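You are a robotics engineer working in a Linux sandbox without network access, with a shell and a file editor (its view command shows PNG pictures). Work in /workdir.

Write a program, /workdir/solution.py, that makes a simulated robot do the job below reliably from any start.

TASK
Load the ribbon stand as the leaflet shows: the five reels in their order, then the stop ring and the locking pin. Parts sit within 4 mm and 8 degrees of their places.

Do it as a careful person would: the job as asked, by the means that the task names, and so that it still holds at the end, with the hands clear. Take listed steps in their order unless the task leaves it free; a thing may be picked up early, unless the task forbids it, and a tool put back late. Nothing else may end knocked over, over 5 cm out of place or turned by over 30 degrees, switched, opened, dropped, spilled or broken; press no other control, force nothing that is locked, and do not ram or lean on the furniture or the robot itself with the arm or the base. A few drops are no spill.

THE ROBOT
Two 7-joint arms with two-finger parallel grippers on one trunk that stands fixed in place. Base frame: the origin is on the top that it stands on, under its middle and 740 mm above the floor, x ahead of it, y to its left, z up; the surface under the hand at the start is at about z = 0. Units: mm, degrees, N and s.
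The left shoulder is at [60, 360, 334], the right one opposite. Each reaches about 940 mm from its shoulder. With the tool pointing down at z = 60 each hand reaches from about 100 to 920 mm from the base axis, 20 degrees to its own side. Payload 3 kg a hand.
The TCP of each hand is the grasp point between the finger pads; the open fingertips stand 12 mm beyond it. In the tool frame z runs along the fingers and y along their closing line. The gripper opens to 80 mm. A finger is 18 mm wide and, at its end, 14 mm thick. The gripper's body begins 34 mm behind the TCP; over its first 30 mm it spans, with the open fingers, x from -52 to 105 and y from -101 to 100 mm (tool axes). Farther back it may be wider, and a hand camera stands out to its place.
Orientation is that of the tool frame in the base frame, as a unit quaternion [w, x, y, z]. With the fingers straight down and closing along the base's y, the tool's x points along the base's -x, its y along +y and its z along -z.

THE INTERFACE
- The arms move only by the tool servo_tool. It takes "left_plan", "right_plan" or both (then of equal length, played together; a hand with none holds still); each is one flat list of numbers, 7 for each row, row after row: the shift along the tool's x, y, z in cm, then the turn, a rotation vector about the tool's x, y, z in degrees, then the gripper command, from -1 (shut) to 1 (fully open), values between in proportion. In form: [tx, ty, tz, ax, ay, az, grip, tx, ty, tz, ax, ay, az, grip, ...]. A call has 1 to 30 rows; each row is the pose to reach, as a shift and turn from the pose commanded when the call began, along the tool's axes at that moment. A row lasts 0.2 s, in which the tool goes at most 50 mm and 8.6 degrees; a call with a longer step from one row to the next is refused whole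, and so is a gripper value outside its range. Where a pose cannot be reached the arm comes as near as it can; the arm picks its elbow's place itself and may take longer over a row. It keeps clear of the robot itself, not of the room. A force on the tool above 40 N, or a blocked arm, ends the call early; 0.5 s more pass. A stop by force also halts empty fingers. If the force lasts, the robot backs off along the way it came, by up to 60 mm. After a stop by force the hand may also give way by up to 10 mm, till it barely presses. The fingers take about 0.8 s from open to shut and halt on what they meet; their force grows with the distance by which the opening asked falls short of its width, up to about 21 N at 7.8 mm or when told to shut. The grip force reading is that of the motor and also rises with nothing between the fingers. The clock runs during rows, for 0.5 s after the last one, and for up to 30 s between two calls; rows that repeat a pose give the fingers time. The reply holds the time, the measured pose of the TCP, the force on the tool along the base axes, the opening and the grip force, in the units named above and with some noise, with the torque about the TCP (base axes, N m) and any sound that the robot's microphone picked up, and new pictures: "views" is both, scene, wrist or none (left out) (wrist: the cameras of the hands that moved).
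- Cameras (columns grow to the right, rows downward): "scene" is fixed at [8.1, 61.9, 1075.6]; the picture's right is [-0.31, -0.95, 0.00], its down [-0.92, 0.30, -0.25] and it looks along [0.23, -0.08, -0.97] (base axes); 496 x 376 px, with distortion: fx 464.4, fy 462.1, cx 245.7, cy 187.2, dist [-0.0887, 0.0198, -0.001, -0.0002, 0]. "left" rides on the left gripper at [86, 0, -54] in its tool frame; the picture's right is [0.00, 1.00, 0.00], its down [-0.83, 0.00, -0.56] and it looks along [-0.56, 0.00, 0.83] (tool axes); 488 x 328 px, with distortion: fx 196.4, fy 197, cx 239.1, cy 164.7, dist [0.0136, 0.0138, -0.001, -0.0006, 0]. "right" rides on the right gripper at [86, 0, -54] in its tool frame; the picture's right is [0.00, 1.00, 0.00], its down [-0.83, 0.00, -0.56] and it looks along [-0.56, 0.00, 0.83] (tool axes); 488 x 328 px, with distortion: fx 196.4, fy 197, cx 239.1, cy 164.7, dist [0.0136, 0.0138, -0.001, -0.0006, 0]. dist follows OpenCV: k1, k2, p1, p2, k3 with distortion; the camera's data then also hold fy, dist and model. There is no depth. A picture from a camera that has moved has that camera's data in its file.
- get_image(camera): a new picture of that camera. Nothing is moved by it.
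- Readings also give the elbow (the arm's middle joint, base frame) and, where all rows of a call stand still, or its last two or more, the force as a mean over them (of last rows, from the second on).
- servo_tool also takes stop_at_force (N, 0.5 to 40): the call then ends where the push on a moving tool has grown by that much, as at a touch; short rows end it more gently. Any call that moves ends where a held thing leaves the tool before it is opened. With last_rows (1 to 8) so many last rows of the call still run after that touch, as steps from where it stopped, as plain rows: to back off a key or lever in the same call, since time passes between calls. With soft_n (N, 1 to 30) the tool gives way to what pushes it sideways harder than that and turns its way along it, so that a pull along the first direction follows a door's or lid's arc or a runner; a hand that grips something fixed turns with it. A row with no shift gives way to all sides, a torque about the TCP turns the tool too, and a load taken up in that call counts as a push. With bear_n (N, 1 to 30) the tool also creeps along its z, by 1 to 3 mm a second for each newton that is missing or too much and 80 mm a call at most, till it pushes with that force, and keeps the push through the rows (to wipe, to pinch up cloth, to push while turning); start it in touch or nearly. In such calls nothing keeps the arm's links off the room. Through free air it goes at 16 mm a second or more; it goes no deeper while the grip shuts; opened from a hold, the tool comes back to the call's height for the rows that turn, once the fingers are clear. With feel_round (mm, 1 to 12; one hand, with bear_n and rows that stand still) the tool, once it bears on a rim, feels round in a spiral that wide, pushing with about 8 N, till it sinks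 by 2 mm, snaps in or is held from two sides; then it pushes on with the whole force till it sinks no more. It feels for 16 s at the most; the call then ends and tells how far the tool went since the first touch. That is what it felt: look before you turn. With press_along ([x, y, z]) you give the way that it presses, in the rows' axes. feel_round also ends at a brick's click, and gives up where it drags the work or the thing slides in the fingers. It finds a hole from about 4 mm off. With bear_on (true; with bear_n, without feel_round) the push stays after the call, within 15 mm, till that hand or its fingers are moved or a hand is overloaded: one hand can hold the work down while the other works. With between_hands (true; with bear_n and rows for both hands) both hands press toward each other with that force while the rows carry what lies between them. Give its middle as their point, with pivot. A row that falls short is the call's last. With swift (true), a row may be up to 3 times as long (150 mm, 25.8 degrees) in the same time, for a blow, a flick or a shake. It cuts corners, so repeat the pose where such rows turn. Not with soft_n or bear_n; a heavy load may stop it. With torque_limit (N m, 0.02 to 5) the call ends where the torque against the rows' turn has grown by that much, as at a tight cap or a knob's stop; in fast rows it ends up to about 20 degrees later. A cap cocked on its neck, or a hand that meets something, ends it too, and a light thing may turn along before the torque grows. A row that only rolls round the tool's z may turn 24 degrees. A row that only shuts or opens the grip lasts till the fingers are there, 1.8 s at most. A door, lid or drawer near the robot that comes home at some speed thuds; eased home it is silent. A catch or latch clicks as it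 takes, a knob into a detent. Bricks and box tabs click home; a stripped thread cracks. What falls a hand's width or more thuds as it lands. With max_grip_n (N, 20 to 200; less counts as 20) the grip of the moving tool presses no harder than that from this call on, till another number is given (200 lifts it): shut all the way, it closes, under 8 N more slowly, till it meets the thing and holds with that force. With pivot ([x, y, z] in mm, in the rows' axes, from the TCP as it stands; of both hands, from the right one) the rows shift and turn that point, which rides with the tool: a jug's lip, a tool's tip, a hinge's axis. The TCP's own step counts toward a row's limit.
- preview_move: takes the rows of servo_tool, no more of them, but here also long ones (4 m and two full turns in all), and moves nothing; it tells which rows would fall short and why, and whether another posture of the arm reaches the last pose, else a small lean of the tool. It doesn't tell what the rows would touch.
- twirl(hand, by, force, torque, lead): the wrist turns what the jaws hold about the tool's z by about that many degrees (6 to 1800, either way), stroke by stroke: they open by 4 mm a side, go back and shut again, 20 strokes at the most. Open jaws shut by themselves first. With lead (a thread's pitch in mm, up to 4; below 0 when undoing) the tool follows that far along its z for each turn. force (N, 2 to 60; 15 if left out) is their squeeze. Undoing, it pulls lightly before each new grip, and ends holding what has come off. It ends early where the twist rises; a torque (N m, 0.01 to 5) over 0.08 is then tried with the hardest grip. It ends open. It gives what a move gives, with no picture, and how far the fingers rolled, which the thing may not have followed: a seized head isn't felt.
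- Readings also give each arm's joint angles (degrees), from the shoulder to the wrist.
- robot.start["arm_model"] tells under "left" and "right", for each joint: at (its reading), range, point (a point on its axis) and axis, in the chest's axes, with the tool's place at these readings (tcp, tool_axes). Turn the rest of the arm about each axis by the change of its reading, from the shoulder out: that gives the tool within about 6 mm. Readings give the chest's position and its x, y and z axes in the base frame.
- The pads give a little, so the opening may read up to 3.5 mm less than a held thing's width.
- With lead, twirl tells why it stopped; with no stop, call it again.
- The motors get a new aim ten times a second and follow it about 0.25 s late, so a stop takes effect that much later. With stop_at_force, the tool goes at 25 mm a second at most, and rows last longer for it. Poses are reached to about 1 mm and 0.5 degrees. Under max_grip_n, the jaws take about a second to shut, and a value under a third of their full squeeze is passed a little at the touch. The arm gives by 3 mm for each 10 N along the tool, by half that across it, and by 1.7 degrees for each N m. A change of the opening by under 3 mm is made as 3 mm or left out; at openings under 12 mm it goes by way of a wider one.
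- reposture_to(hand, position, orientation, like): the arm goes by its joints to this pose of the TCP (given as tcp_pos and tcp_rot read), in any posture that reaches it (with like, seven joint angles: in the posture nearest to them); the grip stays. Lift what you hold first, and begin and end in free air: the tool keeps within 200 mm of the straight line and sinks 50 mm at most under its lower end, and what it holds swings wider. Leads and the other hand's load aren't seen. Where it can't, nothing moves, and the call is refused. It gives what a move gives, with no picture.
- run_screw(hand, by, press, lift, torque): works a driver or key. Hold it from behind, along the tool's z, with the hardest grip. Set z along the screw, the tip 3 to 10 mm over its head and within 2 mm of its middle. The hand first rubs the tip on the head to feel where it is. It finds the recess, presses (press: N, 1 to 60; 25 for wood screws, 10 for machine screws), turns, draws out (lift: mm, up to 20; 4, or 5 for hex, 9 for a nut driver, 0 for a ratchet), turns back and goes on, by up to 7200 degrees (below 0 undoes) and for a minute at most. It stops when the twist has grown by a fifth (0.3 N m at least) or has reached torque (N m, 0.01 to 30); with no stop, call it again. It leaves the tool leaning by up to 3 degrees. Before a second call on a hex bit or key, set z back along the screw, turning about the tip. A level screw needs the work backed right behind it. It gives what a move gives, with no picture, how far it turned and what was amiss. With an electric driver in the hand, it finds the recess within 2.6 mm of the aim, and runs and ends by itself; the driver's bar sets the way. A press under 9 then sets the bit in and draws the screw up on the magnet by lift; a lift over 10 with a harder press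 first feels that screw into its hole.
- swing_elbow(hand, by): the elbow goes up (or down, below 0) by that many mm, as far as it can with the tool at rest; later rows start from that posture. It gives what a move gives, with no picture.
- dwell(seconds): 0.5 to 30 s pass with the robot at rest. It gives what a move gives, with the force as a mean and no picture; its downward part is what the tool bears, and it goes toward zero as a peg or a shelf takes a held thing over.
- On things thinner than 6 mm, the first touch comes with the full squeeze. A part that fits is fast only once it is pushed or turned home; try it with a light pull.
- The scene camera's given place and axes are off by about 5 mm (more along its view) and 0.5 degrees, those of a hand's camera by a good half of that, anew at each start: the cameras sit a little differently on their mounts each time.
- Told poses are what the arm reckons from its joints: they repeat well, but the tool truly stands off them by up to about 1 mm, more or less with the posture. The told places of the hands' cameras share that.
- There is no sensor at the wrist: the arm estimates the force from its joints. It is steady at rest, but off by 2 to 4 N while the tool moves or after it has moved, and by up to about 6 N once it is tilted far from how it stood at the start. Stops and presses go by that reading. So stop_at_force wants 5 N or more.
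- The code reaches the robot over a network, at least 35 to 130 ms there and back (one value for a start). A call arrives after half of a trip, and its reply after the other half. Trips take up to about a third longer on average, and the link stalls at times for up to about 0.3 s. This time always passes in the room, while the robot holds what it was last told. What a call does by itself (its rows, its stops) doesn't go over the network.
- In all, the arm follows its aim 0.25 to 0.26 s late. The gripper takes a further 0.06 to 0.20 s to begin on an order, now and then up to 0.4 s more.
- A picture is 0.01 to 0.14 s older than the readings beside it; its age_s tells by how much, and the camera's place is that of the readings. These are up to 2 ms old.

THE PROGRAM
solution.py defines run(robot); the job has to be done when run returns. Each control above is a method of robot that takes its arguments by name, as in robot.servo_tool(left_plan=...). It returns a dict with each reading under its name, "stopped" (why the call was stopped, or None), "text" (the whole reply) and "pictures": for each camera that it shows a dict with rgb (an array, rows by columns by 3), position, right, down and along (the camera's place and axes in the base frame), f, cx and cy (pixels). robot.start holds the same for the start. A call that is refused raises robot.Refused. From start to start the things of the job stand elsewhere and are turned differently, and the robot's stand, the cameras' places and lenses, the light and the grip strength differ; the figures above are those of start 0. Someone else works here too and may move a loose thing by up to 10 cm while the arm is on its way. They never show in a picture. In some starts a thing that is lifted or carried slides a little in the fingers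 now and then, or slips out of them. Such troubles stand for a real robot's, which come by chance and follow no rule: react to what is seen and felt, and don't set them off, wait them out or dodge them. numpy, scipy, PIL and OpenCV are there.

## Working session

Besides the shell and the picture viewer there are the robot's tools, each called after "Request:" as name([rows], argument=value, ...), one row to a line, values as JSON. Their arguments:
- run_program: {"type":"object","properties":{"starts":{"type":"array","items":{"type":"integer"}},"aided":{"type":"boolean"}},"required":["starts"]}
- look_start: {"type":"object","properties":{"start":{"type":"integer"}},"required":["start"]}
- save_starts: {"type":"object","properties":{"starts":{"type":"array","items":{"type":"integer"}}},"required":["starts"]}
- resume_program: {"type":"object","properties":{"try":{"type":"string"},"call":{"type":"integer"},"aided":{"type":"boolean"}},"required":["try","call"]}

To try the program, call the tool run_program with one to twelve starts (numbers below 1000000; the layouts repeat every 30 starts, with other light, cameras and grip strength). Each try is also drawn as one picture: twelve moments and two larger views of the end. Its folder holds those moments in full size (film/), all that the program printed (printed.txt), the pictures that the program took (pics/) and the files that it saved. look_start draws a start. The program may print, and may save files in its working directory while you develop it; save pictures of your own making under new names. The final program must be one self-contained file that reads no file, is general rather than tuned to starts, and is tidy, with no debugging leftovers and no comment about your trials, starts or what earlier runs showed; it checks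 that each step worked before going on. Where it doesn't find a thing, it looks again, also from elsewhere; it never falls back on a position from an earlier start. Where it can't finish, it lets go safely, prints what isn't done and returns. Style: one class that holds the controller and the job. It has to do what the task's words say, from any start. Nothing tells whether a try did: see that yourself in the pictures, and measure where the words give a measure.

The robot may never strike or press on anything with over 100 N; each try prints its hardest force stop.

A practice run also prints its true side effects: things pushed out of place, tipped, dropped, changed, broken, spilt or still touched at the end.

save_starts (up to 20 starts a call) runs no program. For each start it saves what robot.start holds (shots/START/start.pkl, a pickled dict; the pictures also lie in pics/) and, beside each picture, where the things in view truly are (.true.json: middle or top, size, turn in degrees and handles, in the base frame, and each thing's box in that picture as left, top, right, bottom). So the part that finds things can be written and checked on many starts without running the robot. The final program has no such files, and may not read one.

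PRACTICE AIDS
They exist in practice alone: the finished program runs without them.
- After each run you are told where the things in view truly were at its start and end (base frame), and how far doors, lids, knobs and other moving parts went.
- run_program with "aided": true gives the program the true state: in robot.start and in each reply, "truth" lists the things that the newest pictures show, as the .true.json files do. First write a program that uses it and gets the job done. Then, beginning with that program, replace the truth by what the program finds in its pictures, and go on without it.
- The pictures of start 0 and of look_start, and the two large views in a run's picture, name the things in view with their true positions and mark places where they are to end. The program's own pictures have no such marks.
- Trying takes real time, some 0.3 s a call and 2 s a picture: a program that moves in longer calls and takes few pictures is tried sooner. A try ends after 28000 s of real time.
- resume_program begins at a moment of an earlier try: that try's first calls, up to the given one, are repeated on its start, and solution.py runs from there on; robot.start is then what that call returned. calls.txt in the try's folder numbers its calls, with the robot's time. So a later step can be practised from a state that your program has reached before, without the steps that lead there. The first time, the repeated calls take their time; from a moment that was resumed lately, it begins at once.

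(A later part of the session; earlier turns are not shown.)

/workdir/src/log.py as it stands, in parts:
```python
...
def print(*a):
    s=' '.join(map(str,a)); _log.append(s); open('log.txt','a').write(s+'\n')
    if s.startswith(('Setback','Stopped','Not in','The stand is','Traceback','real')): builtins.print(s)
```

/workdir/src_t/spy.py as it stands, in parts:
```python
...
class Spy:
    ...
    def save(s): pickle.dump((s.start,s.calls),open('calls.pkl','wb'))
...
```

View /tmp/e218.png

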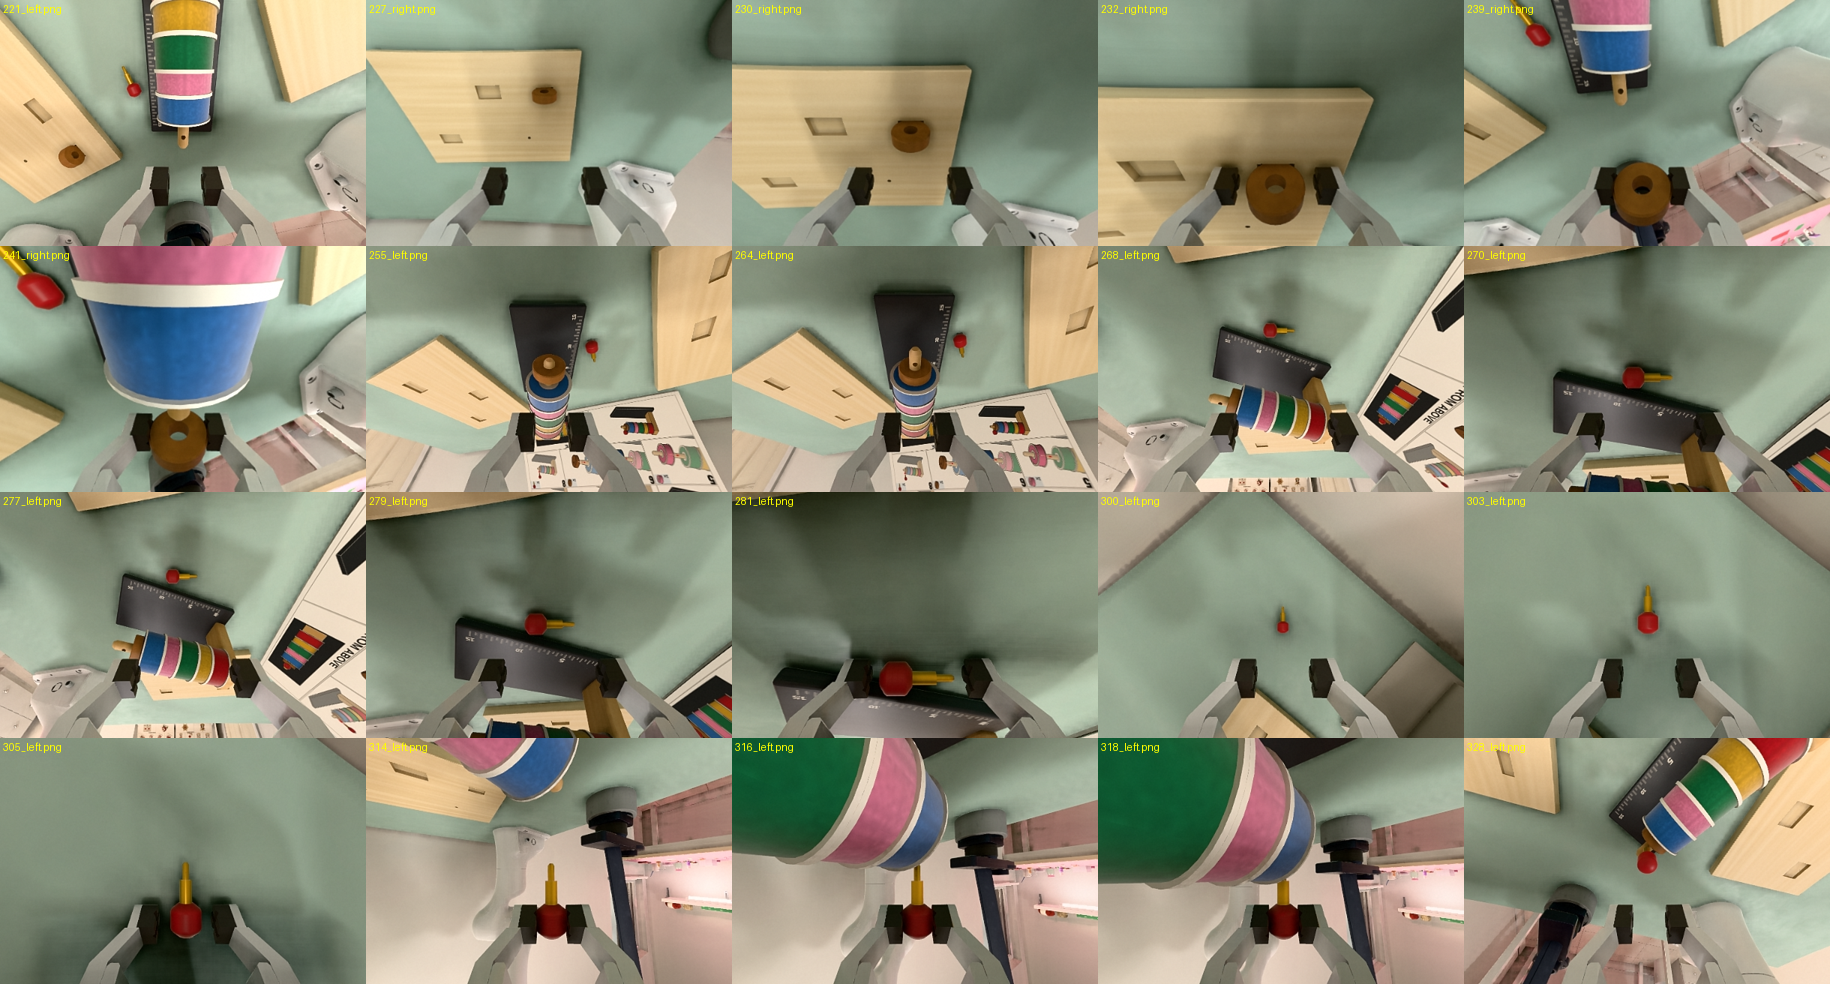

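Request:
run_program(starts=[220,221,222,223,224,225,226,227,228,229])

```text
start 220: the program ran to its end; ended at 434 s after 272 calls; force stops 0; side effects: none; picture: runs/045_start220/film.png
truly, at the start (base frame, mm): ribbon stand middle [231.0, -93.0, 59.0], turned 146.0 degrees; red ribbon reel middle [439.0, -374.0, 39.0], turned -177.0 degrees; gold ribbon reel middle [312.0, 105.0, 39.0], turned -177.0 degrees; green ribbon reel middle [349.0, -289.0, 39.0], turned -177.0 degrees; pink ribbon reel middle [398.0, 199.0, 39.0], turned -177.0 degrees; blue ribbon reel middle [269.0, -383.0, 39.0], turned -177.0 degrees; stop ring middle [227.0, 101.0, 30.0], turned -177.0 degrees; locking pin middle [310.0, 370.0, 10.0], turned 86.0 degrees; stand leaflet middle [615.0, -80.0, 133.0], turned -90.0 degrees; parts board middle [315.0, 155.0, 8.0], turned -87.0 degrees
truly, at the end (base frame, mm): ribbon stand middle [230.0, -93.0, 59.0], turned 147.0 degrees; red ribbon reel middle [282.0, -127.0, 95.0], turned -123.0 degrees; gold ribbon reel middle [263.0, -115.0, 95.0], turned -123.0 degrees; green ribbon reel middle [243.0, -102.0, 95.0], turned -123.0 degrees; pink ribbon reel middle [224.0, -90.0, 95.0], turned -123.0 degrees; blue ribbon reel middle [205.0, -77.0, 95.0], turned -123.0 degrees; stop ring middle [189.0, -67.0, 95.0], turned -123.0 degrees; locking pin middle [176.0, -58.0, 114.0], turned -5.0 degrees
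The stand is loaded.

start 221: the program ran to its end; ended at 425 s after 265 calls; force stops 0; side effects: none; picture: runs/045_start221/film.png
truly, at the start (base frame, mm): ribbon stand middle [284.0, -74.0, 59.0], turned 15.0 degrees; red ribbon reel middle [430.0, -357.0, 39.0], turned 180.0 degrees; gold ribbon reel middle [317.0, 117.0, 39.0], turned 175.0 degrees; green ribbon reel middle [345.0, -267.0, 39.0], turned 180.0 degrees; pink ribbon reel middle [414.0, 200.0, 39.0], turned 175.0 degrees; blue ribbon reel middle [260.0, -357.0, 39.0], turned 180.0 degrees; stop ring middle [232.0, 124.0, 30.0], turned 175.0 degrees; locking pin middle [269.0, 211.0, 28.0], turned -95.0 degrees; stand leaflet middle [603.0, -83.0, 133.0], turned -90.0 degrees; parts board middle [345.0, -312.0, 8.0], turned -90.0 degrees; parts board middle [326.0, 167.0, 8.0], turned -95.0 degrees
truly, at the end (base frame, mm): ribbon stand middle [284.0, -74.0, 59.0], turned 14.0 degrees; red ribbon reel middle [224.0, -90.0, 95.0], turned -76.0 degrees; gold ribbon reel middle [246.0, -84.0, 95.0], turned -75.0 degrees; green ribbon reel middle [269.0, -78.0, 95.0], turned 104.0 degrees; pink ribbon reel middle [291.0, -72.0, 95.0], turned -75.0 degrees; blue ribbon reel middle [313.0, -67.0, 95.0], turned 104.0 degrees; stop ring middle [332.0, -62.0, 95.0], turned -76.0 degrees; locking pin middle [347.0, -58.0, 114.0], turned -84.0 degrees
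The stand is loaded.

start 222: the program ran to its end; ended at 445 s after 276 calls; force stops 0; side effects: none; picture: runs/045_start222/film.png
truly, at the start (base frame, mm): ribbon stand middle [360.0, -44.0, 59.0], turned 156.0 degrees; red ribbon reel middle [431.0, -327.0, 39.0], turned -175.0 degrees; gold ribbon reel middle [337.0, 178.0, 39.0], turned -168.0 degrees; green ribbon reel middle [339.0, -244.0, 39.0], turned -175.0 degrees; pink ribbon reel middle [406.0, 285.0, 39.0], turned -168.0 degrees; blue ribbon reel middle [262.0, -341.0, 39.0], turned -175.0 degrees; stop ring middle [254.0, 160.0, 30.0], turned -168.0 degrees; locking pin middle [264.0, 255.0, 28.0], turned -78.0 degrees; stand leaflet middle [608.0, -22.0, 133.0], turned -91.0 degrees; parts board middle [331.0, 228.0, 8.0], turned -78.0 degrees
truly, at the end (base frame, mm): ribbon stand middle [359.0, -45.0, 59.0], turned 157.0 degrees; red ribbon reel middle [416.0, -69.0, 95.0], turned -113.0 degrees; gold ribbon reel middle [395.0, -60.0, 95.0], turned 67.0 degrees; green ribbon reel middle [374.0, -51.0, 95.0], turned -113.0 degrees; pink ribbon reel middle [352.0, -43.0, 95.0], turned 67.0 degrees; blue ribbon reel middle [331.0, -34.0, 95.0], turned -113.0 degrees; stop ring middle [314.0, -26.0, 95.0], turned 67.0 degrees; locking pin middle [300.0, -20.0, 114.0], turned 126.0 degrees
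The stand is loaded.

start 223: the program ran to its end; ended at 514 s after 298 calls; force stops 0; side effects: none; picture: runs/045_start223/film.png
truly, at the start (base frame, mm): ribbon stand middle [316.0, -68.0, 59.0], turned -18.0 degrees; red ribbon reel middle [389.0, -375.0, 39.0], turned 179.0 degrees; gold ribbon reel middle [315.0, 176.0, 39.0], turned -90.0 degrees; green ribbon reel middle [306.0, -283.0, 39.0], turned 179.0 degrees; pink ribbon reel middle [225.0, 266.0, 39.0], turned -90.0 degrees; blue ribbon reel middle [219.0, -371.0, 39.0], turned 179.0 degrees; stop ring middle [314.0, 91.0, 30.0], turned -90.0 degrees; locking pin middle [423.0, 202.0, 10.0], turned 80.0 degrees; stand leaflet middle [565.0, -80.0, 133.0], turned -90.0 degrees; parts board middle [305.0, -328.0, 8.0], turned -91.0 degrees; parts board middle [265.0, 181.0, 8.0], turned 0.0 degrees
truly, at the end (base frame, mm): ribbon stand middle [316.0, -68.0, 59.0], turned -18.0 degrees; red ribbon reel middle [257.0, -49.0, 95.0], turned -108.0 degrees; gold ribbon reel middle [279.0, -56.0, 95.0], turned 72.0 degrees; green ribbon reel middle [301.0, -64.0, 95.0], turned 72.0 degrees; pink ribbon reel middle [322.0, -71.0, 95.0], turned -108.0 degrees; blue ribbon reel middle [344.0, -78.0, 95.0], turned 72.0 degrees; stop ring middle [362.0, -84.0, 95.0], turned 70.0 degrees; locking pin middle [377.0, -89.0, 114.0], turned -138.0 degrees
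The stand is loaded.

start 224: the program ran to its end; ended at 832 s after 428 calls; force stops 0; side effects: none; picture: runs/045_start224/film.png
truly, at the start (base frame, mm): ribbon stand middle [369.0, -44.0, 59.0], turned -175.0 degrees; red ribbon reel middle [438.0, -379.0, 39.0], turned -177.0 degrees; gold ribbon reel middle [335.0, 110.0, 39.0], turned 180.0 degrees; green ribbon reel middle [348.0, -294.0, 39.0], turned -177.0 degrees; pink ribbon reel middle [425.0, 200.0, 39.0], turned 180.0 degrees; blue ribbon reel middle [268.0, -389.0, 39.0], turned -177.0 degrees; stop ring middle [250.0, 110.0, 30.0], turned -180.0 degrees; locking pin middle [261.0, 406.0, 10.0], turned 1.0 degrees; stand leaflet middle [616.0, -102.0, 133.0], turned -91.0 degrees; parts board middle [340.0, 160.0, 8.0], turned -90.0 degrees
truly, at the end (base frame, mm): ribbon stand middle [369.0, -45.0, 59.0], turned -174.0 degrees; red ribbon reel middle [430.0, -39.0, 95.0], turned -84.0 degrees; gold ribbon reel middle [407.0, -41.0, 95.0], turned -84.0 degrees; green ribbon reel middle [385.0, -44.0, 95.0], turned -84.0 degrees; pink ribbon reel middle [362.0, -46.0, 95.0], turned -84.0 degrees; blue ribbon reel middle [339.0, -48.0, 95.0], turned -84.0 degrees; stop ring middle [320.0, -50.0, 95.0], turned -84.0 degrees; locking pin middle [305.0, -51.0, 114.0], turned 171.0 degrees
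Setback: the green reel slipped out of the fingers.
Setback: the blue reel slipped out of the fingers.
Setback: the locking pin slipped out of the fingers.
The stand is loaded.

start 225: the program ran to its end; ended at 457 s after 285 calls; force stops 0; side effects: none; picture: runs/045_start225/film.png
truly, at the start (base frame, mm): ribbon stand middle [277.0, -45.0, 59.0], turned 145.0 degrees; red ribbon reel middle [428.0, -347.0, 39.0], turned 172.0 degrees; gold ribbon reel middle [309.0, 148.0, 39.0], turned 173.0 degrees; green ribbon reel middle [356.0, -246.0, 39.0], turned 172.0 degrees; pink ribbon reel middle [409.0, 225.0, 39.0], turned 173.0 degrees; blue ribbon reel middle [259.0, -324.0, 39.0], turned 172.0 degrees; stop ring middle [224.0, 158.0, 30.0], turned 173.0 degrees; locking pin middle [266.0, 244.0, 28.0], turned -97.0 degrees; stand leaflet middle [615.0, -30.0, 133.0], turned -90.0 degrees; parts board middle [320.0, 197.0, 8.0], turned -97.0 degrees; parts board middle [350.0, -291.0, 8.0], turned -98.0 degrees
truly, at the end (base frame, mm): ribbon stand middle [277.0, -45.0, 59.0], turned 145.0 degrees; red ribbon reel middle [328.0, -81.0, 95.0], turned -125.0 degrees; gold ribbon reel middle [309.0, -68.0, 95.0], turned 55.0 degrees; green ribbon reel middle [290.0, -54.0, 95.0], turned 55.0 degrees; pink ribbon reel middle [272.0, -41.0, 95.0], turned 55.0 degrees; blue ribbon reel middle [253.0, -28.0, 95.0], turned -125.0 degrees; stop ring middle [237.0, -17.0, 95.0], turned 55.0 degrees; locking pin middle [226.0, -6.0, 114.0], turned -72.0 degrees
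Setback: the green reel has slid in the fingers.
The stand is loaded.

start 226: the program ran to its end; ended at 453 s after 278 calls; force stops 0; side effects: none; picture: runs/045_start226/film.png
truly, at the start (base frame, mm): ribbon stand middle [280.0, -78.0, 59.0], turned -145.0 degrees; red ribbon reel middle [431.0, -393.0, 39.0], turned 175.0 degrees; gold ribbon reel middle [317.0, 118.0, 39.0], turned 176.0 degrees; green ribbon reel middle [354.0, -296.0, 39.0], turned 175.0 degrees; pink ribbon reel middle [413.0, 202.0, 39.0], turned 176.0 degrees; blue ribbon reel middle [261.0, -378.0, 39.0], turned 175.0 degrees; stop ring middle [233.0, 123.0, 30.0], turned 176.0 degrees; locking pin middle [506.0, 331.0, 10.0], turned -51.0 degrees; stand leaflet middle [613.0, -83.0, 133.0], turned -91.0 degrees; parts board middle [326.0, 167.0, 8.0], turned -94.0 degrees; parts board middle [350.0, -341.0, 8.0], turned -95.0 degrees
truly, at the end (base frame, mm): ribbon stand middle [280.0, -78.0, 59.0], turned -145.0 degrees; red ribbon reel middle [331.0, -43.0, 95.0], turned -55.0 degrees; gold ribbon reel middle [312.0, -56.0, 95.0], turned -55.0 degrees; green ribbon reel middle [293.0, -69.0, 95.0], turned -55.0 degrees; pink ribbon reel middle [274.0, -82.0, 95.0], turned -55.0 degrees; blue ribbon reel middle [255.0, -95.0, 95.0], turned -55.0 degrees; stop ring middle [240.0, -106.0, 96.0], turned -55.0 degrees; locking pin middle [227.0, -115.0, 114.0], turned -1.0 degrees
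Setback: the blue reel has slid in the fingers.
The stand is loaded.

start 227: the program ran to its end; ended at 667 s after 369 calls; force stops 0; side effects: none; picture: runs/045_start227/film.png
truly, at the start (base frame, mm): ribbon stand middle [351.0, 8.0, 59.0], turned 25.0 degrees; red ribbon reel middle [441.0, -260.0, 39.0], turned -176.0 degrees; gold ribbon reel middle [314.0, 205.0, 39.0], turned 179.0 degrees; green ribbon reel middle [351.0, -175.0, 39.0], turned -176.0 degrees; pink ribbon reel middle [405.0, 294.0, 39.0], turned 179.0 degrees; blue ribbon reel middle [272.0, -271.0, 39.0], turned -176.0 degrees; stop ring middle [229.0, 207.0, 30.0], turned 179.0 degrees; locking pin middle [480.0, 147.0, 8.0], turned -65.0 degrees; stand leaflet middle [615.0, 20.0, 133.0], turned -90.0 degrees; parts board middle [320.0, 255.0, 8.0], turned -91.0 degrees
truly, at the end (base frame, mm): ribbon stand middle [351.0, 8.0, 59.0], turned 25.0 degrees; red ribbon reel middle [294.0, -18.0, 95.0], turned 115.0 degrees; gold ribbon reel middle [315.0, -9.0, 95.0], turned -65.0 degrees; green ribbon reel middle [336.0, 1.0, 95.0], turned 115.0 degrees; pink ribbon reel middle [357.0, 11.0, 95.0], turned -65.0 degrees; blue ribbon reel middle [378.0, 20.0, 95.0], turned -65.0 degrees; stop ring middle [395.0, 28.0, 95.0], turned 115.0 degrees; locking pin middle [409.0, 34.0, 114.0], turned -123.0 degrees
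Setback: the blue reel has slid in the fingers.
Setback: the blue reel slipped out of the fingers.
Setback: there is no room for the fingers round the locking pin.
Setback: the locking pin slipped out of the fingers.
The stand is loaded.

start 228: the program ran to its end; ended at 519 s after 294 calls; force stops 0; side effects: none; picture: runs/045_start228/film.png
truly, at the start (base frame, mm): ribbon stand middle [365.0, -119.0, 59.0], turned -96.0 degrees; red ribbon reel middle [430.0, -404.0, 39.0], turned -171.0 degrees; gold ribbon reel middle [337.0, 58.0, 39.0], turned -180.0 degrees; green ribbon reel middle [331.0, -329.0, 39.0], turned -171.0 degrees; pink ribbon reel middle [426.0, 149.0, 39.0], turned -180.0 degrees; blue ribbon reel middle [262.0, -432.0, 39.0], turned -171.0 degrees; stop ring middle [252.0, 58.0, 30.0], turned -179.0 degrees; locking pin middle [271.0, 330.0, 10.0], turned 93.0 degrees; stand leaflet middle [611.0, -133.0, 133.0], turned -91.0 degrees; parts board middle [342.0, 108.0, 8.0], turned -89.0 degrees; parts board middle [339.0, -373.0, 8.0], turned -81.0 degrees
truly, at the end (base frame, mm): ribbon stand middle [365.0, -119.0, 59.0], turned -96.0 degrees; red ribbon reel middle [372.0, -58.0, 95.0], turned 172.0 degrees; gold ribbon reel middle [369.0, -80.0, 95.0], turned -6.0 degrees; green ribbon reel middle [367.0, -103.0, 95.0], turned -6.0 degrees; pink ribbon reel middle [365.0, -126.0, 95.0], turned -7.0 degrees; blue ribbon reel middle [362.0, -149.0, 95.0], turned 174.0 degrees; stop ring middle [360.0, -168.0, 95.0], turned -6.0 degrees; locking pin middle [358.0, -183.0, 114.0], turned 143.0 degrees
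Setback: the locking pin has moved.
The stand is loaded.

start 229: the program ran to its end; ended at 610 s after 328 calls; force stops 0; side effects: none; picture: runs/045_start229/film.png
truly, at the start (base frame, mm): ribbon stand middle [257.0, -136.0, 59.0], turned 152.0 degrees; red ribbon reel middle [435.0, -420.0, 39.0], turned 176.0 degrees; gold ribbon reel middle [331.0, 53.0, 39.0], turned -171.0 degrees; green ribbon reel middle [357.0, -324.0, 39.0], turned 176.0 degrees; pink ribbon reel middle [406.0, 156.0, 39.0], turned -171.0 degrees; blue ribbon reel middle [266.0, -407.0, 39.0], turned 176.0 degrees; stop ring middle [247.0, 40.0, 30.0], turned -171.0 degrees; locking pin middle [481.0, 103.0, 10.0], turned 170.0 degrees; stand leaflet middle [615.0, -130.0, 133.0], turned -90.0 degrees; parts board middle [354.0, -369.0, 8.0], turned -94.0 degrees
truly, at the end (base frame, mm): ribbon stand middle [257.0, -137.0, 59.0], turned 152.0 degrees; red ribbon reel middle [311.0, -166.0, 95.0], turned -118.0 degrees; gold ribbon reel middle [291.0, -155.0, 95.0], turned 62.0 degrees; green ribbon reel middle [271.0, -144.0, 95.0], turned -118.0 degrees; pink ribbon reel middle [251.0, -133.0, 95.0], turned -118.0 degrees; blue ribbon reel middle [230.0, -122.0, 95.0], turned 62.0 degrees; stop ring middle [214.0, -113.0, 95.0], turned -118.0 degrees; locking pin middle [200.0, -106.0, 114.0], turned -73.0 degrees
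Setback: the pink reel did not go onto the rod.
Setback: the locking pin did not come along with the fingertips.
The stand is loaded.
```

```bash
cd /workdir; cat > /tmp/meas2.py <<'E'
import numpy as np
D={
220:([230,-93,147],[[282,-127,95,-123],[263,-115,95,-123],[243,-102,95,-123],[224,-90,95,-123],[205,-77,95,-123],[189,-67,95,-123],[176,-58,114,None]]),
221:([284,-74,14],[[224,-90,95,-76],[246,-84,95,-75],[269,-78,95,104],[291,-72,95,-75],[313,-67,95,104],[332,-62,95,-76],[347,-58,114,None]]),
222:([359,-45,157],[[416,-69,95,-113],[395,-60,95,67],[374,-51,95,-113],[352,-43,95,67],[331,-34,95,-113],[314,-26,95,67],[300,-20,114,None]]),
223:([316,-68,-18],[[257,-49,95,-108],[279,-56,95,72],[301,-64,95,72],[322,-71,95,-108],[344,-78,95,72],[362,-84,95,70],[377,-89,114,None]]),
224:([369,-45,-174],[[430,-39,95,-84],[407,-41,95,-84],[385,-44,95,-84],[362,-46,95,-84],[339,-48,95,-84],[320,-50,95,-84],[305,-51,114,None]]),
225:([277,-45,145],[[328,-81,95,-125],[309,-68,95,55],[290,-54,95,55],[272,-41,95,55],[253,-28,95,-125],[237,-17,95,55],[226,-6,114,None]]),
226:([280,-78,-145],[[331,-43,95,-55],[312,-56,95,-55],[293,-69,95,-55],[274,-82,95,-55],[255,-95,95,-55],[240,-106,96,-55],[227,-115,114,None]]),
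227:([351,8,25],[[294,-18,95,115],[315,-9,95,-65],[336,1,95,115],[357,11,95,-65],[378,20,95,-65],[395,28,95,115],[409,34,114,None]]),
228:([365,-119,-96],[[372,-58,95,172],[369,-80,95,-6],[367,-103,95,-6],[365,-126,95,-7],[362,-149,95,174],[360,-168,95,-6],[358,-183,114,None]]),
229:([257,-137,152],[[311,-166,95,-118],[291,-155,95,62],[271,-144,95,-118],[251,-133,95,-118],[230,-122,95,62],[214,-113,95,-118],[200,-106,114,None]]),
}
for s,(st,ps) in D.items():
    a=np.radians(st[2]); u=np.array([np.cos(a),np.sin(a)]); v=np.array([-u[1],u[0]])
    al=[(np.array(p[:2])-st[:2])@u for p in ps]; la=[(np.array(p[:2])-st[:2])@v for p in ps]
    an=[((p[3]-st[2])%180-90) for p in ps[:6]]
    print(s,'along',np.round(al,1),'max side %.1f'%max(map(abs,la)),'max yaw',max(map(abs,an)))
E
python3 /tmp/meas2.py
for d in runs/04[345]_*; do cmp -s solution.py $d/solution.py || echo "differs $d"; done; python3 -m py_compile solution.py && echo compiled
echo; for d in runs/04[345]_*; do echo -n "$d: "; grep -h Setback $d/printed.txt | sed 's/Setback: //' | tr '\n' '|'; echo; done
python3 - <<'E'
from PIL import Image, ImageDraw
import glob,os
W=Image.new('RGB',(390*5,262*2))
for i,s in enumerate(range(220,230)):
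    f=sorted(glob.glob(f'/workdir/runs/045_start{s}/pics/*.png'))[-1]
    m=Image.open(f).convert('RGB').resize((390,262)); ImageDraw.Draw(m).text((3,3),str(s),fill='red'); W.paste(m,((i%5)*390,(i//5)*262))
W.save('/tmp/ends.png')
E
```

```text
220 along [-62.1 -39.7 -15.8   6.7  29.7  48.5  64.4] max side 0.8 max yaw 0
221 along [-62.1 -39.3 -15.5   7.3  29.8  49.5  65. ] max side 1.0 max yaw 1
222 along [-61.8 -39.  -16.2   7.2  30.1  48.8  64.1] max side 0.9 max yaw 0
223 along [-62.  -38.9 -15.5   6.6  29.7  48.7  64.5] max side 1.1 max yaw 2
224 along [-61.3 -38.2 -16.    7.1  30.1  49.3  64.3] max side 0.7 max yaw 0
225 along [-62.4 -39.4 -15.8   6.4  29.4  48.8  64.1] max side 2.7 max yaw 0
226 along [-61.9 -38.8 -15.8   7.2  30.2  48.8  64.6] max side 0.6 max yaw 0
227 along [-62.6 -39.8 -16.6   6.7  29.5  48.3  63.6] max side 0.9 max yaw 0
228 along [-61.4 -39.2 -16.1   7.   30.1  49.3  64.4] max side 0.7 max yaw 2
229 along [-61.3 -38.5 -15.6   7.2  30.9  49.2  64.9] max side 1.0 max yaw 0
compiled

runs/043_start200: there is no room for the fingers round the locking pin.|the locking pin has moved.|
runs/043_start201: 
runs/043_start202: the blue reel has slid in the fingers.|the locking pin has moved.|there is no room for the fingers round the locking pin.|the locking pin has moved.|
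runs/043_start203: the green reel slipped out of the fingers.|
runs/043_start204: 
runs/043_start205: the blue reel slipped out of the fingers.|
runs/043_start206: the green reel slipped out of the fingers.|the blue reel has slid in the fingers.|
runs/043_start207: 
runs/043_start208: the pink reel has slid in the fingers.|
runs/043_start209: the gold reel did not go onto the rod.|
runs/044_start210: the locking pin has moved.|there is no room for the fingers round the locking pin.|
runs/044_start211: the blue reel slipped out of the fingers.|
runs/044_start212: 
runs/044_start213: the locking pin slipped out of the fingers.|the locking pin slipped out of the fingers.|
runs/044_start214: the blue reel did not go onto the rod.|
runs/044_start215: 
runs/044_start216: 
runs/044_start217: 
runs/044_start218: the hand met something on its way.|
runs/044_start219: 
runs/045_start220: 
runs/045_start221: 
runs/045_start222: 
runs/045_start223: 
runs/045_start224: the green reel slipped out of the fingers.|the blue reel slipped out of the fingers.|the locking pin slipped out of the fingers.|
runs/045_start225: the green reel has slid in the fingers.|
runs/045_start226: the blue reel has slid in the fingers.|
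runs/045_start227: the blue reel has slid in the fingers.|the blue reel slipped out of the fingers.|there is no room for the fingers round the locking pin.|the locking pin slipped out of the fingers.|
runs/045_start228: the locking pin has moved.|
runs/045_start229: the pink reel did not go onto the rod.|the locking pin did not come along with the fingertips.|
```

View /tmp/ends.png

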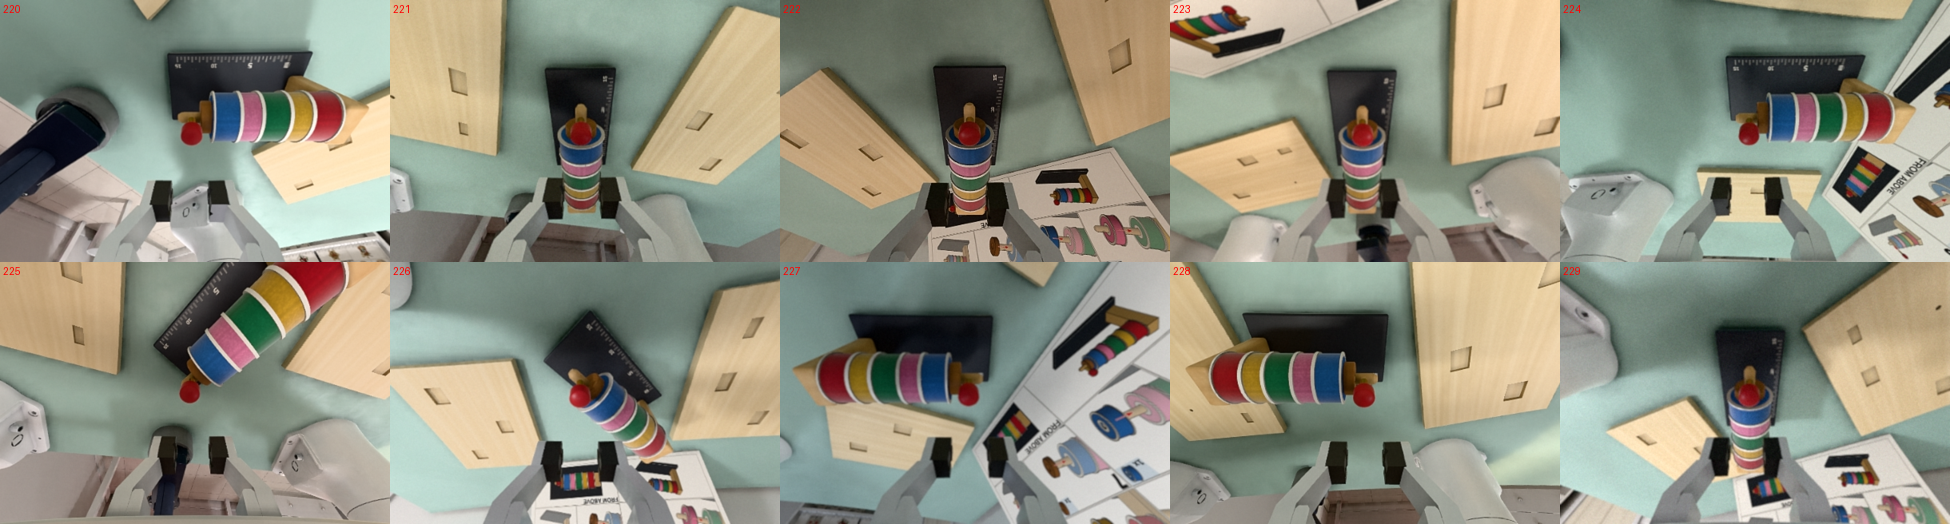

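```bash
cd /workdir; sed -n 1,140p src/b_shapes.py; grep -n "def " src/g_job.py src/f_job.py src/e_job.py src/c_vision.py
```

```text
# ---------------------------------------------------------------- the things

RED, GOLD, GREEN, PINK, BLUE, BROWN, BRASS, WOOD, PLY, BLACK, PAPER, WHITE, TABLE, UNSEEN = range(14)
SHADES = {      # hue and its play; least and greatest saturation; least and greatest brightness
    RED: (2, 12, 0.36, 2, 30, 300), GOLD: (43.5, 7.5, 0.44, 2, 55, 300), GREEN: (125, 45, 0.22, 2, 22, 300),
    PINK: (344, 14, 0.17, 0.7, 45, 300), BLUE: (212, 18, 0.18, 2, 30, 300), BROWN: (30, 6, 0.47, 2, 30, 300),
    BRASS: (55, 18, 0.36, 2, 30, 300), WOOD: (35, 6, 0.38, 0.68, 60, 300), PLY: (36, 10, 0.19, 0.4, 70, 300),
    BLACK: (0, 999, -1, 0.33, -50, 95), PAPER: (25, 45, -1, 0.16, 130, 300), WHITE: (0, 999, -1, 0.45, 45, 300),
    TABLE: (138, 32, 0.06, 0.24, 45, 300)}
REELS = {"red": (RED, 26), "gold": (GOLD, 20), "green": (GREEN, 26), "pink": (PINK, 20), "blue": (BLUE, 26)}
POST_FACE, ROD_TIP, CROSS_HOLE = -75.0, 79.2, 64.2      # along the stand, from its middle
ROD_HEIGHT, ROD_RADIUS, BORE = 95.15, 6.15, 6.33
PIN_SHOULDER, PIN_TIP = 25.1, 36.5                      # along the pin, from the middle of its head


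def circle(count=48):
    angles = np.arange(count) * 2 * np.pi / count
    return np.c_[np.cos(angles), np.sin(angles)]


def oblong(width, height, across, upward):
    corners = np.array([[1, -1], [1, 1], [-1, 1], [-1, -1], [1, -1]]) * [width / 2, height / 2]
    counts = (upward, across, upward, across)
    return np.concatenate([np.linspace(a, b, n, endpoint=False) for a, b, n in zip(corners, corners[1:], counts)])


def loft(section, profile, frame=np.eye(4)):
    """Sweep a section along x. A profile row is: x, scale, colour of the next band, its divisions."""
    bands = list(zip(profile, profile[1:]))
    rows = np.vstack([np.linspace(a[:2], b[:2], a[3], endpoint=False) for a, b in bands] + [profile[-1][:2]])
    along = np.broadcast_to(rows[:, None, :1], (len(rows), len(section), 1))
    here = carry(frame, np.concatenate([along, rows[:, None, 1:] * section], -1))
    there = np.roll(here, -1, 1)
    index = np.arange((len(rows) - 1) * len(section)).reshape(-1, len(section))
    return dict(
        centres=((here[:-1] + here[1:] + there[:-1] + there[1:]) / 4).reshape(-1, 3),
        areas=(np.cross(there[:-1] - here[1:], there[1:] - here[:-1]) / 2).reshape(-1, 3),
        colours=np.repeat([a[2] for a, _ in bands for _ in range(a[3])], len(section)),
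        edges=np.vstack([np.stack([here[1:-1], there[1:-1]], 2), np.stack([there[:-1], there[1:]], 2)]).reshape(-1, 2, 3),
        sides=np.vstack([np.stack([index[:-1], index[1:]], 2), np.stack([index, np.roll(index, -1, 1)], 2)]).reshape(-1, 2))


def thing(name, colour, meshes, solids, **facts):
    """A model: faces with outward area vectors, the edges between them, and evenly spread spots."""
    mesh = {key: np.concatenate([m[key] for m in meshes]) for key in meshes[0]}
    firsts = np.cumsum([0] + [len(m["centres"]) for m in meshes])
    mesh["sides"] = np.concatenate([m["sides"] + first for m, first in zip(meshes, firsts)])
    total = np.cumsum(norm(mesh["areas"], axis=1) * (mesh["colours"] != UNSEEN))
    spots = np.searchsorted(total, (np.arange(1, 301) * 0.618034) % 1 * total[-1])
    return Record(name=name, colour=colour, solids=solids, spots=spots, surface=total[-1],
                  pose=None, is_part="width" in facts, on_rod=False, home=False, **mesh, **facts)


def uncovered(item, frame, solids):
    """A model's mesh at this frame, without what the solids cover."""
    centres, areas = carry(frame, item.centres), item.areas @ frame[:3, :3].T
    bare = distance(solids, centres + 2 * areas / (norm(areas, axis=1, keepdims=True) + 1e-9)) > 0
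    kept = bare[item.sides].all(1)
    return dict(centres=centres, areas=areas, colours=np.where(bare, item.colours, UNSEEN),
                edges=carry(frame, item.edges[kept]), sides=item.sides[kept])


def joined(base, part, frame):
    """One model of a thing and a part that sits on it at this frame."""
    added = placed(frame, part.solids)
    whole = thing(base.name, base.colour, [uncovered(base, np.eye(4), added), uncovered(part, frame, base.solids)],
                  base.solids + added)
    whole.pose = base.pose
    return whole


def reel(name):
    colour, width = REELS[name]
    a, b, rim, label = width / 2 + 0.1, width / 2 - 1.55, 27.85, 23.8
    profile = [(a, BORE, UNSEEN, 1), (-a, BORE, WHITE, 2), (-a, 11.95, colour, 3), (-a, label, WHITE, 1), (-a, rim, WHITE, 1),
               (-b, rim, WHITE, 1), (-b, 26.3, colour, 6), (b, 26.3, WHITE, 1), (b, rim, WHITE, 1), (a, rim, WHITE, 1),
               (a, label, colour, 3), (a, 11.95, WHITE, 2), (a, BORE, UNSEEN, 1), (a - 0.01, BORE)]
    solids = [drum(-a, a, 26.4), drum(-a, -b, 28), drum(b, a, 28)]
    return thing(name + " reel", colour, [loft(circle(), profile)], solids, width=width, radius=28.0)


def stop_ring():
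    profile = [(6, BORE, UNSEEN, 1), (-6, BORE, BROWN, 4), (-6, 17, BROWN, 1), (-5, 17.9, BROWN, 4),
               (5, 17.9, BROWN, 1), (6, 17, BROWN, 4), (6, BORE, UNSEEN, 1), (5.99, BORE)]
    return thing("stop ring", BROWN, [loft(circle(), profile)], [drum(-6, 6, 18)], width=12, radius=18.0)


def locking_pin():
    profile = [(-9.5, 0, RED, 2), (-9.5, 5.25, RED, 3), (-5.5, 9.9, RED, 5), (5.5, 9.9, RED, 3), (9.6, 5.55, RED, 1),
               (9.6, 3.87, BRASS, 12), (PIN_SHOULDER, 3.87, BRASS, 1), (PIN_SHOULDER, 2.1, BRASS, 6),
               (PIN_TIP - 2, 2.1, BRASS, 2), (PIN_TIP, 1, BRASS, 1), (PIN_TIP, 0)]
    solids = [drum(-9.5, 9.6, 5.7), drum(-5.5, 5.5, 10), drum(5, PIN_SHOULDER, 3.9), drum(PIN_SHOULDER, PIN_TIP - 1, 2.1)]
    return thing("locking pin", RED, [loft(circle(32), profile)], solids, width=19, radius=10.0)


def ribbon_stand():
    base = loft(oblong(102.8, 12, 14, 1), [(-97.7, 0, BLACK, 3), (-97.7, 1, BLACK, 24), (97.7, 1, BLACK, 3), (97.7, 0)], shift(z=6))
    post = loft(oblong(42, 104, 8, 16), [(-94.4, 0, WOOD, 4), (-94.4, 1, WOOD, 4), (-76.2, 1, WOOD, 4), (-76.2, 0)], shift(z=64))
    rod = loft(circle(), [(POST_FACE + 3, ROD_RADIUS, WOOD, 50), (ROD_TIP - 4.3, ROD_RADIUS, WOOD, 3),
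                          (ROD_TIP, 3.6, WOOD, 1), (ROD_TIP, 0)], shift(z=ROD_HEIGHT))
    hole = loft(circle(24), [(0, 2.6, WOOD, 1), (0, 2.25, UNSEEN, 1), (0, 0)],
                shift(CROSS_HOLE, 0, ROD_HEIGHT + ROD_RADIUS - 0.2) @ turn("y", -90))
    solids = [box((-97.7, -51.5, 0), (97.7, 51.5, 12)), box((-94.4, -21, 0), (-76.2, 21, 116))]
    solids += placed(shift(z=ROD_HEIGHT), [drum(POST_FACE, ROD_TIP - 3, ROD_RADIUS)])
    return thing("stand", BLACK, [base, post, rod, hole], solids)


def parts_board():
    slab = loft(oblong(210, 280, 20, 26), [(0, 0, UNSEEN, 1), (0, 1, PLY, 1), (16, 1, PLY, 12), (16, 0)],
                turn("z", 90) @ turn("y", -90) @ turn("x", 90))
    return thing("board", PLY, [slab], [box((-140, -105, 0), (140, 105, 16))])


# In the leaflet's frame: its sheet, with x up from the lower edge and z out of it, and the berth that the arms give it.
SHEET = turn("y", -55)
BERTH = placed(SHEET, [box((40, -213, -30), (322, 213, 3)), box((130, -224, -44), (336, 224, 14))])


def leaflet():
    sheet = loft(oblong(420, 322, 30, 24), [(-2, 1, UNSEEN, 1), (0, 1, PAPER, 12), (0, 0)], SHEET @ shift(161) @ turn("y", -90))
    solids = placed(SHEET, [box((0, -210, -30), (322, 210, 0))]) + [box((100, -210, 0), (190, 210, 135))]
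    return thing("leaflet", PAPER, [sheet], solids)


def finger_pads(opening):
    """The clear edges of the two black pads in the tool's frame, as a model whose every edge is a contour."""
    lines = [((8.83, 1.5, 9.5), (8.83, 8.3, 9.5), 4), ((8.83, 9.3, 8.2), (8.83, 9.41, -4.6), 8),
             ((6.9, 7.62, -6.21), (-5.5, 7.58, -6.21), 6), ((-7.11, 1.5, -6.21), (-7.11, 6.6, -6.21), 4)]
    chains = [np.linspace(start, end, count + 1) + [0, opening / 2, 0] for start, end, count in lines]
    edges = np.concatenate([np.stack([chain[:-1], chain[1:]], 1) * [1, side, 1] for chain in chains for side in (1, -1)])
    return Record(edges=edges, sides=np.tile([0, 1], (len(edges), 1)), centres=np.zeros((2, 3)),
                  areas=np.array([[1, 0, 0], [-1, 0, 0]]), colours=np.array([BLACK, BLACK]), solids=[])

src/g_job.py:4:    def close_in(self, part, plan):
src/g_job.py:25:    def drag(self, part, plan):
src/g_job.py:39:    def pick(self, part, plan):
src/g_job.py:54:    def release(self):
src/g_job.py:63:    def set_down(self, spots):
src/g_job.py:79:    def line_up(self, part, plan, gaps):
src/g_job.py:94:    def hang(self, part, plan):
src/g_job.py:105:    def insert_pin(self, plan):
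src/g_job.py:122:    def push_home(self, part):
src/g_job.py:146:    def fetch(self, part):
src/g_job.py:164:    def mount(self, part):
src/g_job.py:177:    def advance(self):
src/g_job.py:195:    def park_both(self):
src/g_job.py:201:    def work(self):
src/g_job.py:214:    def clear_away(self):
src/g_job.py:221:    def run(self):
src/g_job.py:231:def run(robot):
src/f_job.py:4:    def look(self):
src/f_job.py:19:    def riders(self, item):
src/f_job.py:22:    def put(self, item, pose):
src/f_job.py:28:    def floor(self, points):
src/f_job.py:33:    def sight(self, item, view, anywhere=False):
src/f_job.py:42:    def locate(self, item, views, play, seeds=None):
src/f_job.py:47:        def worth(poses, count):
src/f_job.py:86:    def search(self, item, views):
src/f_job.py:96:    def track(self, item, views):
src/f_job.py:111:    def mind_neighbours(self, part, view):
src/f_job.py:124:    def overlook(self, hand, viewpoints):
src/f_job.py:140:    def survey(self):
src/f_job.py:149:    def take_stock(self, views):
src/e_job.py:26:    def __init__(self, robot):
src/e_job.py:54:    def tool(self):
src/e_job.py:60:    def joints(self, hand):
src/e_job.py:63:    def width(self):
src/e_job.py:66:    def command(self, control, **arguments):
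src/e_job.py:76:    def servo(self, steps, **options):
src/e_job.py:81:    def glide(self, goal, touch=None, stride=5.0):
src/e_job.py:90:    def move(self, goal, touch=None):
src/e_job.py:99:    def set_fingers(self, opening):
src/e_job.py:103:    def withdraw(self):
src/e_job.py:111:    def solids(self, *ignored):
src/e_job.py:117:    def room(self, *ignored):
src/e_job.py:122:    def riding(self):
src/e_job.py:127:    def clearance(self, hand, joints, balls, solids):
src/e_job.py:138:    def posture_for(self, hand, poses):
src/e_job.py:153:    def route(self, goal):
src/e_job.py:161:        def clear(first, last):
src/e_job.py:172:    def swing(self, joints, splits=2):
src/e_job.py:186:    def travel(self, hand, goal):
src/e_job.py:199:    def seat(self, part):
src/e_job.py:206:    def depth(self, part):
src/e_job.py:212:    def shortfall(self, part, pose):
src/e_job.py:217:    def swept(poses, balls, solids):
src/e_job.py:226:    def approach(tool):
src/e_job.py:230:    def grips(self, part):
src/e_job.py:246:    def make_room(self, part, tool, span, margin=2.0):
src/e_job.py:259:    def plan_pick(self, part, grips, sequel, later):
src/e_job.py:283:    def tool_for(self, part, grip, short):
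src/e_job.py:287:    def plan_way_in(self, hands, part, grips, opening, start, end):
src/e_job.py:303:    def plan_mount(self, hand, part, held):
src/e_job.py:314:    def plan_push(self, part):
src/e_job.py:326:    def plan_fetch(self, part, later):
src/e_job.py:329:    def rough_grips(self, part):
src/e_job.py:350:    def openness(self, part, points):
src/e_job.py:355:    def rests(self, part):
src/e_job.py:359:    def free_spots(self, part, attitude):
src/e_job.py:370:    def plan_set_down(self, hand, part, held, spots):
src/e_job.py:384:    def good_spots(self, part):
src/e_job.py:396:    def plan_shift(self, part, spots):
src/e_job.py:401:    def pulls(self, part):
src/e_job.py:414:    def tips_over(part, yaw, pitch):
src/e_job.py:423:    def plan_drag(self, part):
src/c_vision.py:3:def finger_solids(opening):
src/c_vision.py:10:def told_eye(picture):
src/c_vision.py:16:def ramp(value, low, high, soft):
src/c_vision.py:20:def likeness(image):
src/c_vision.py:32:def make_view(picture, camera, opening):
src/c_vision.py:40:def pixels(view, points):
src/c_vision.py:50:def inside(view, spots, border=0):
src/c_vision.py:54:def rays_through(view, spots):
src/c_vision.py:61:def depth_map(view, solids):
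src/c_vision.py:68:def sample(view, maps, layers, points):
src/c_vision.py:76:def evidence(view, item):
src/c_vision.py:85:def agreement(item, poses, sights, count=300):
src/c_vision.py:102:def borne_out(item, pose, sights):
src/c_vision.py:107:def climb(seeds, worth, spread, rounds, chance):
src/c_vision.py:120:def seeds_in(item, sights, heights, chance):
src/c_vision.py:135:def outline(item, pose, view, others):
src/c_vision.py:160:def nearest_edges(view, spots, normals, colours, reach):
src/c_vision.py:180:def fit_edges(item, pose, views, others, play, reaches):
src/c_vision.py:206:def settled(part, pose, floor):
src/c_vision.py:214:def calibrate(camera, views, opening):
src/c_vision.py:228:def ground_map(views, colour, points):
src/c_vision.py:234:def table_ends(views):
src/c_vision.py:245:def reel_order(views, pose):
```

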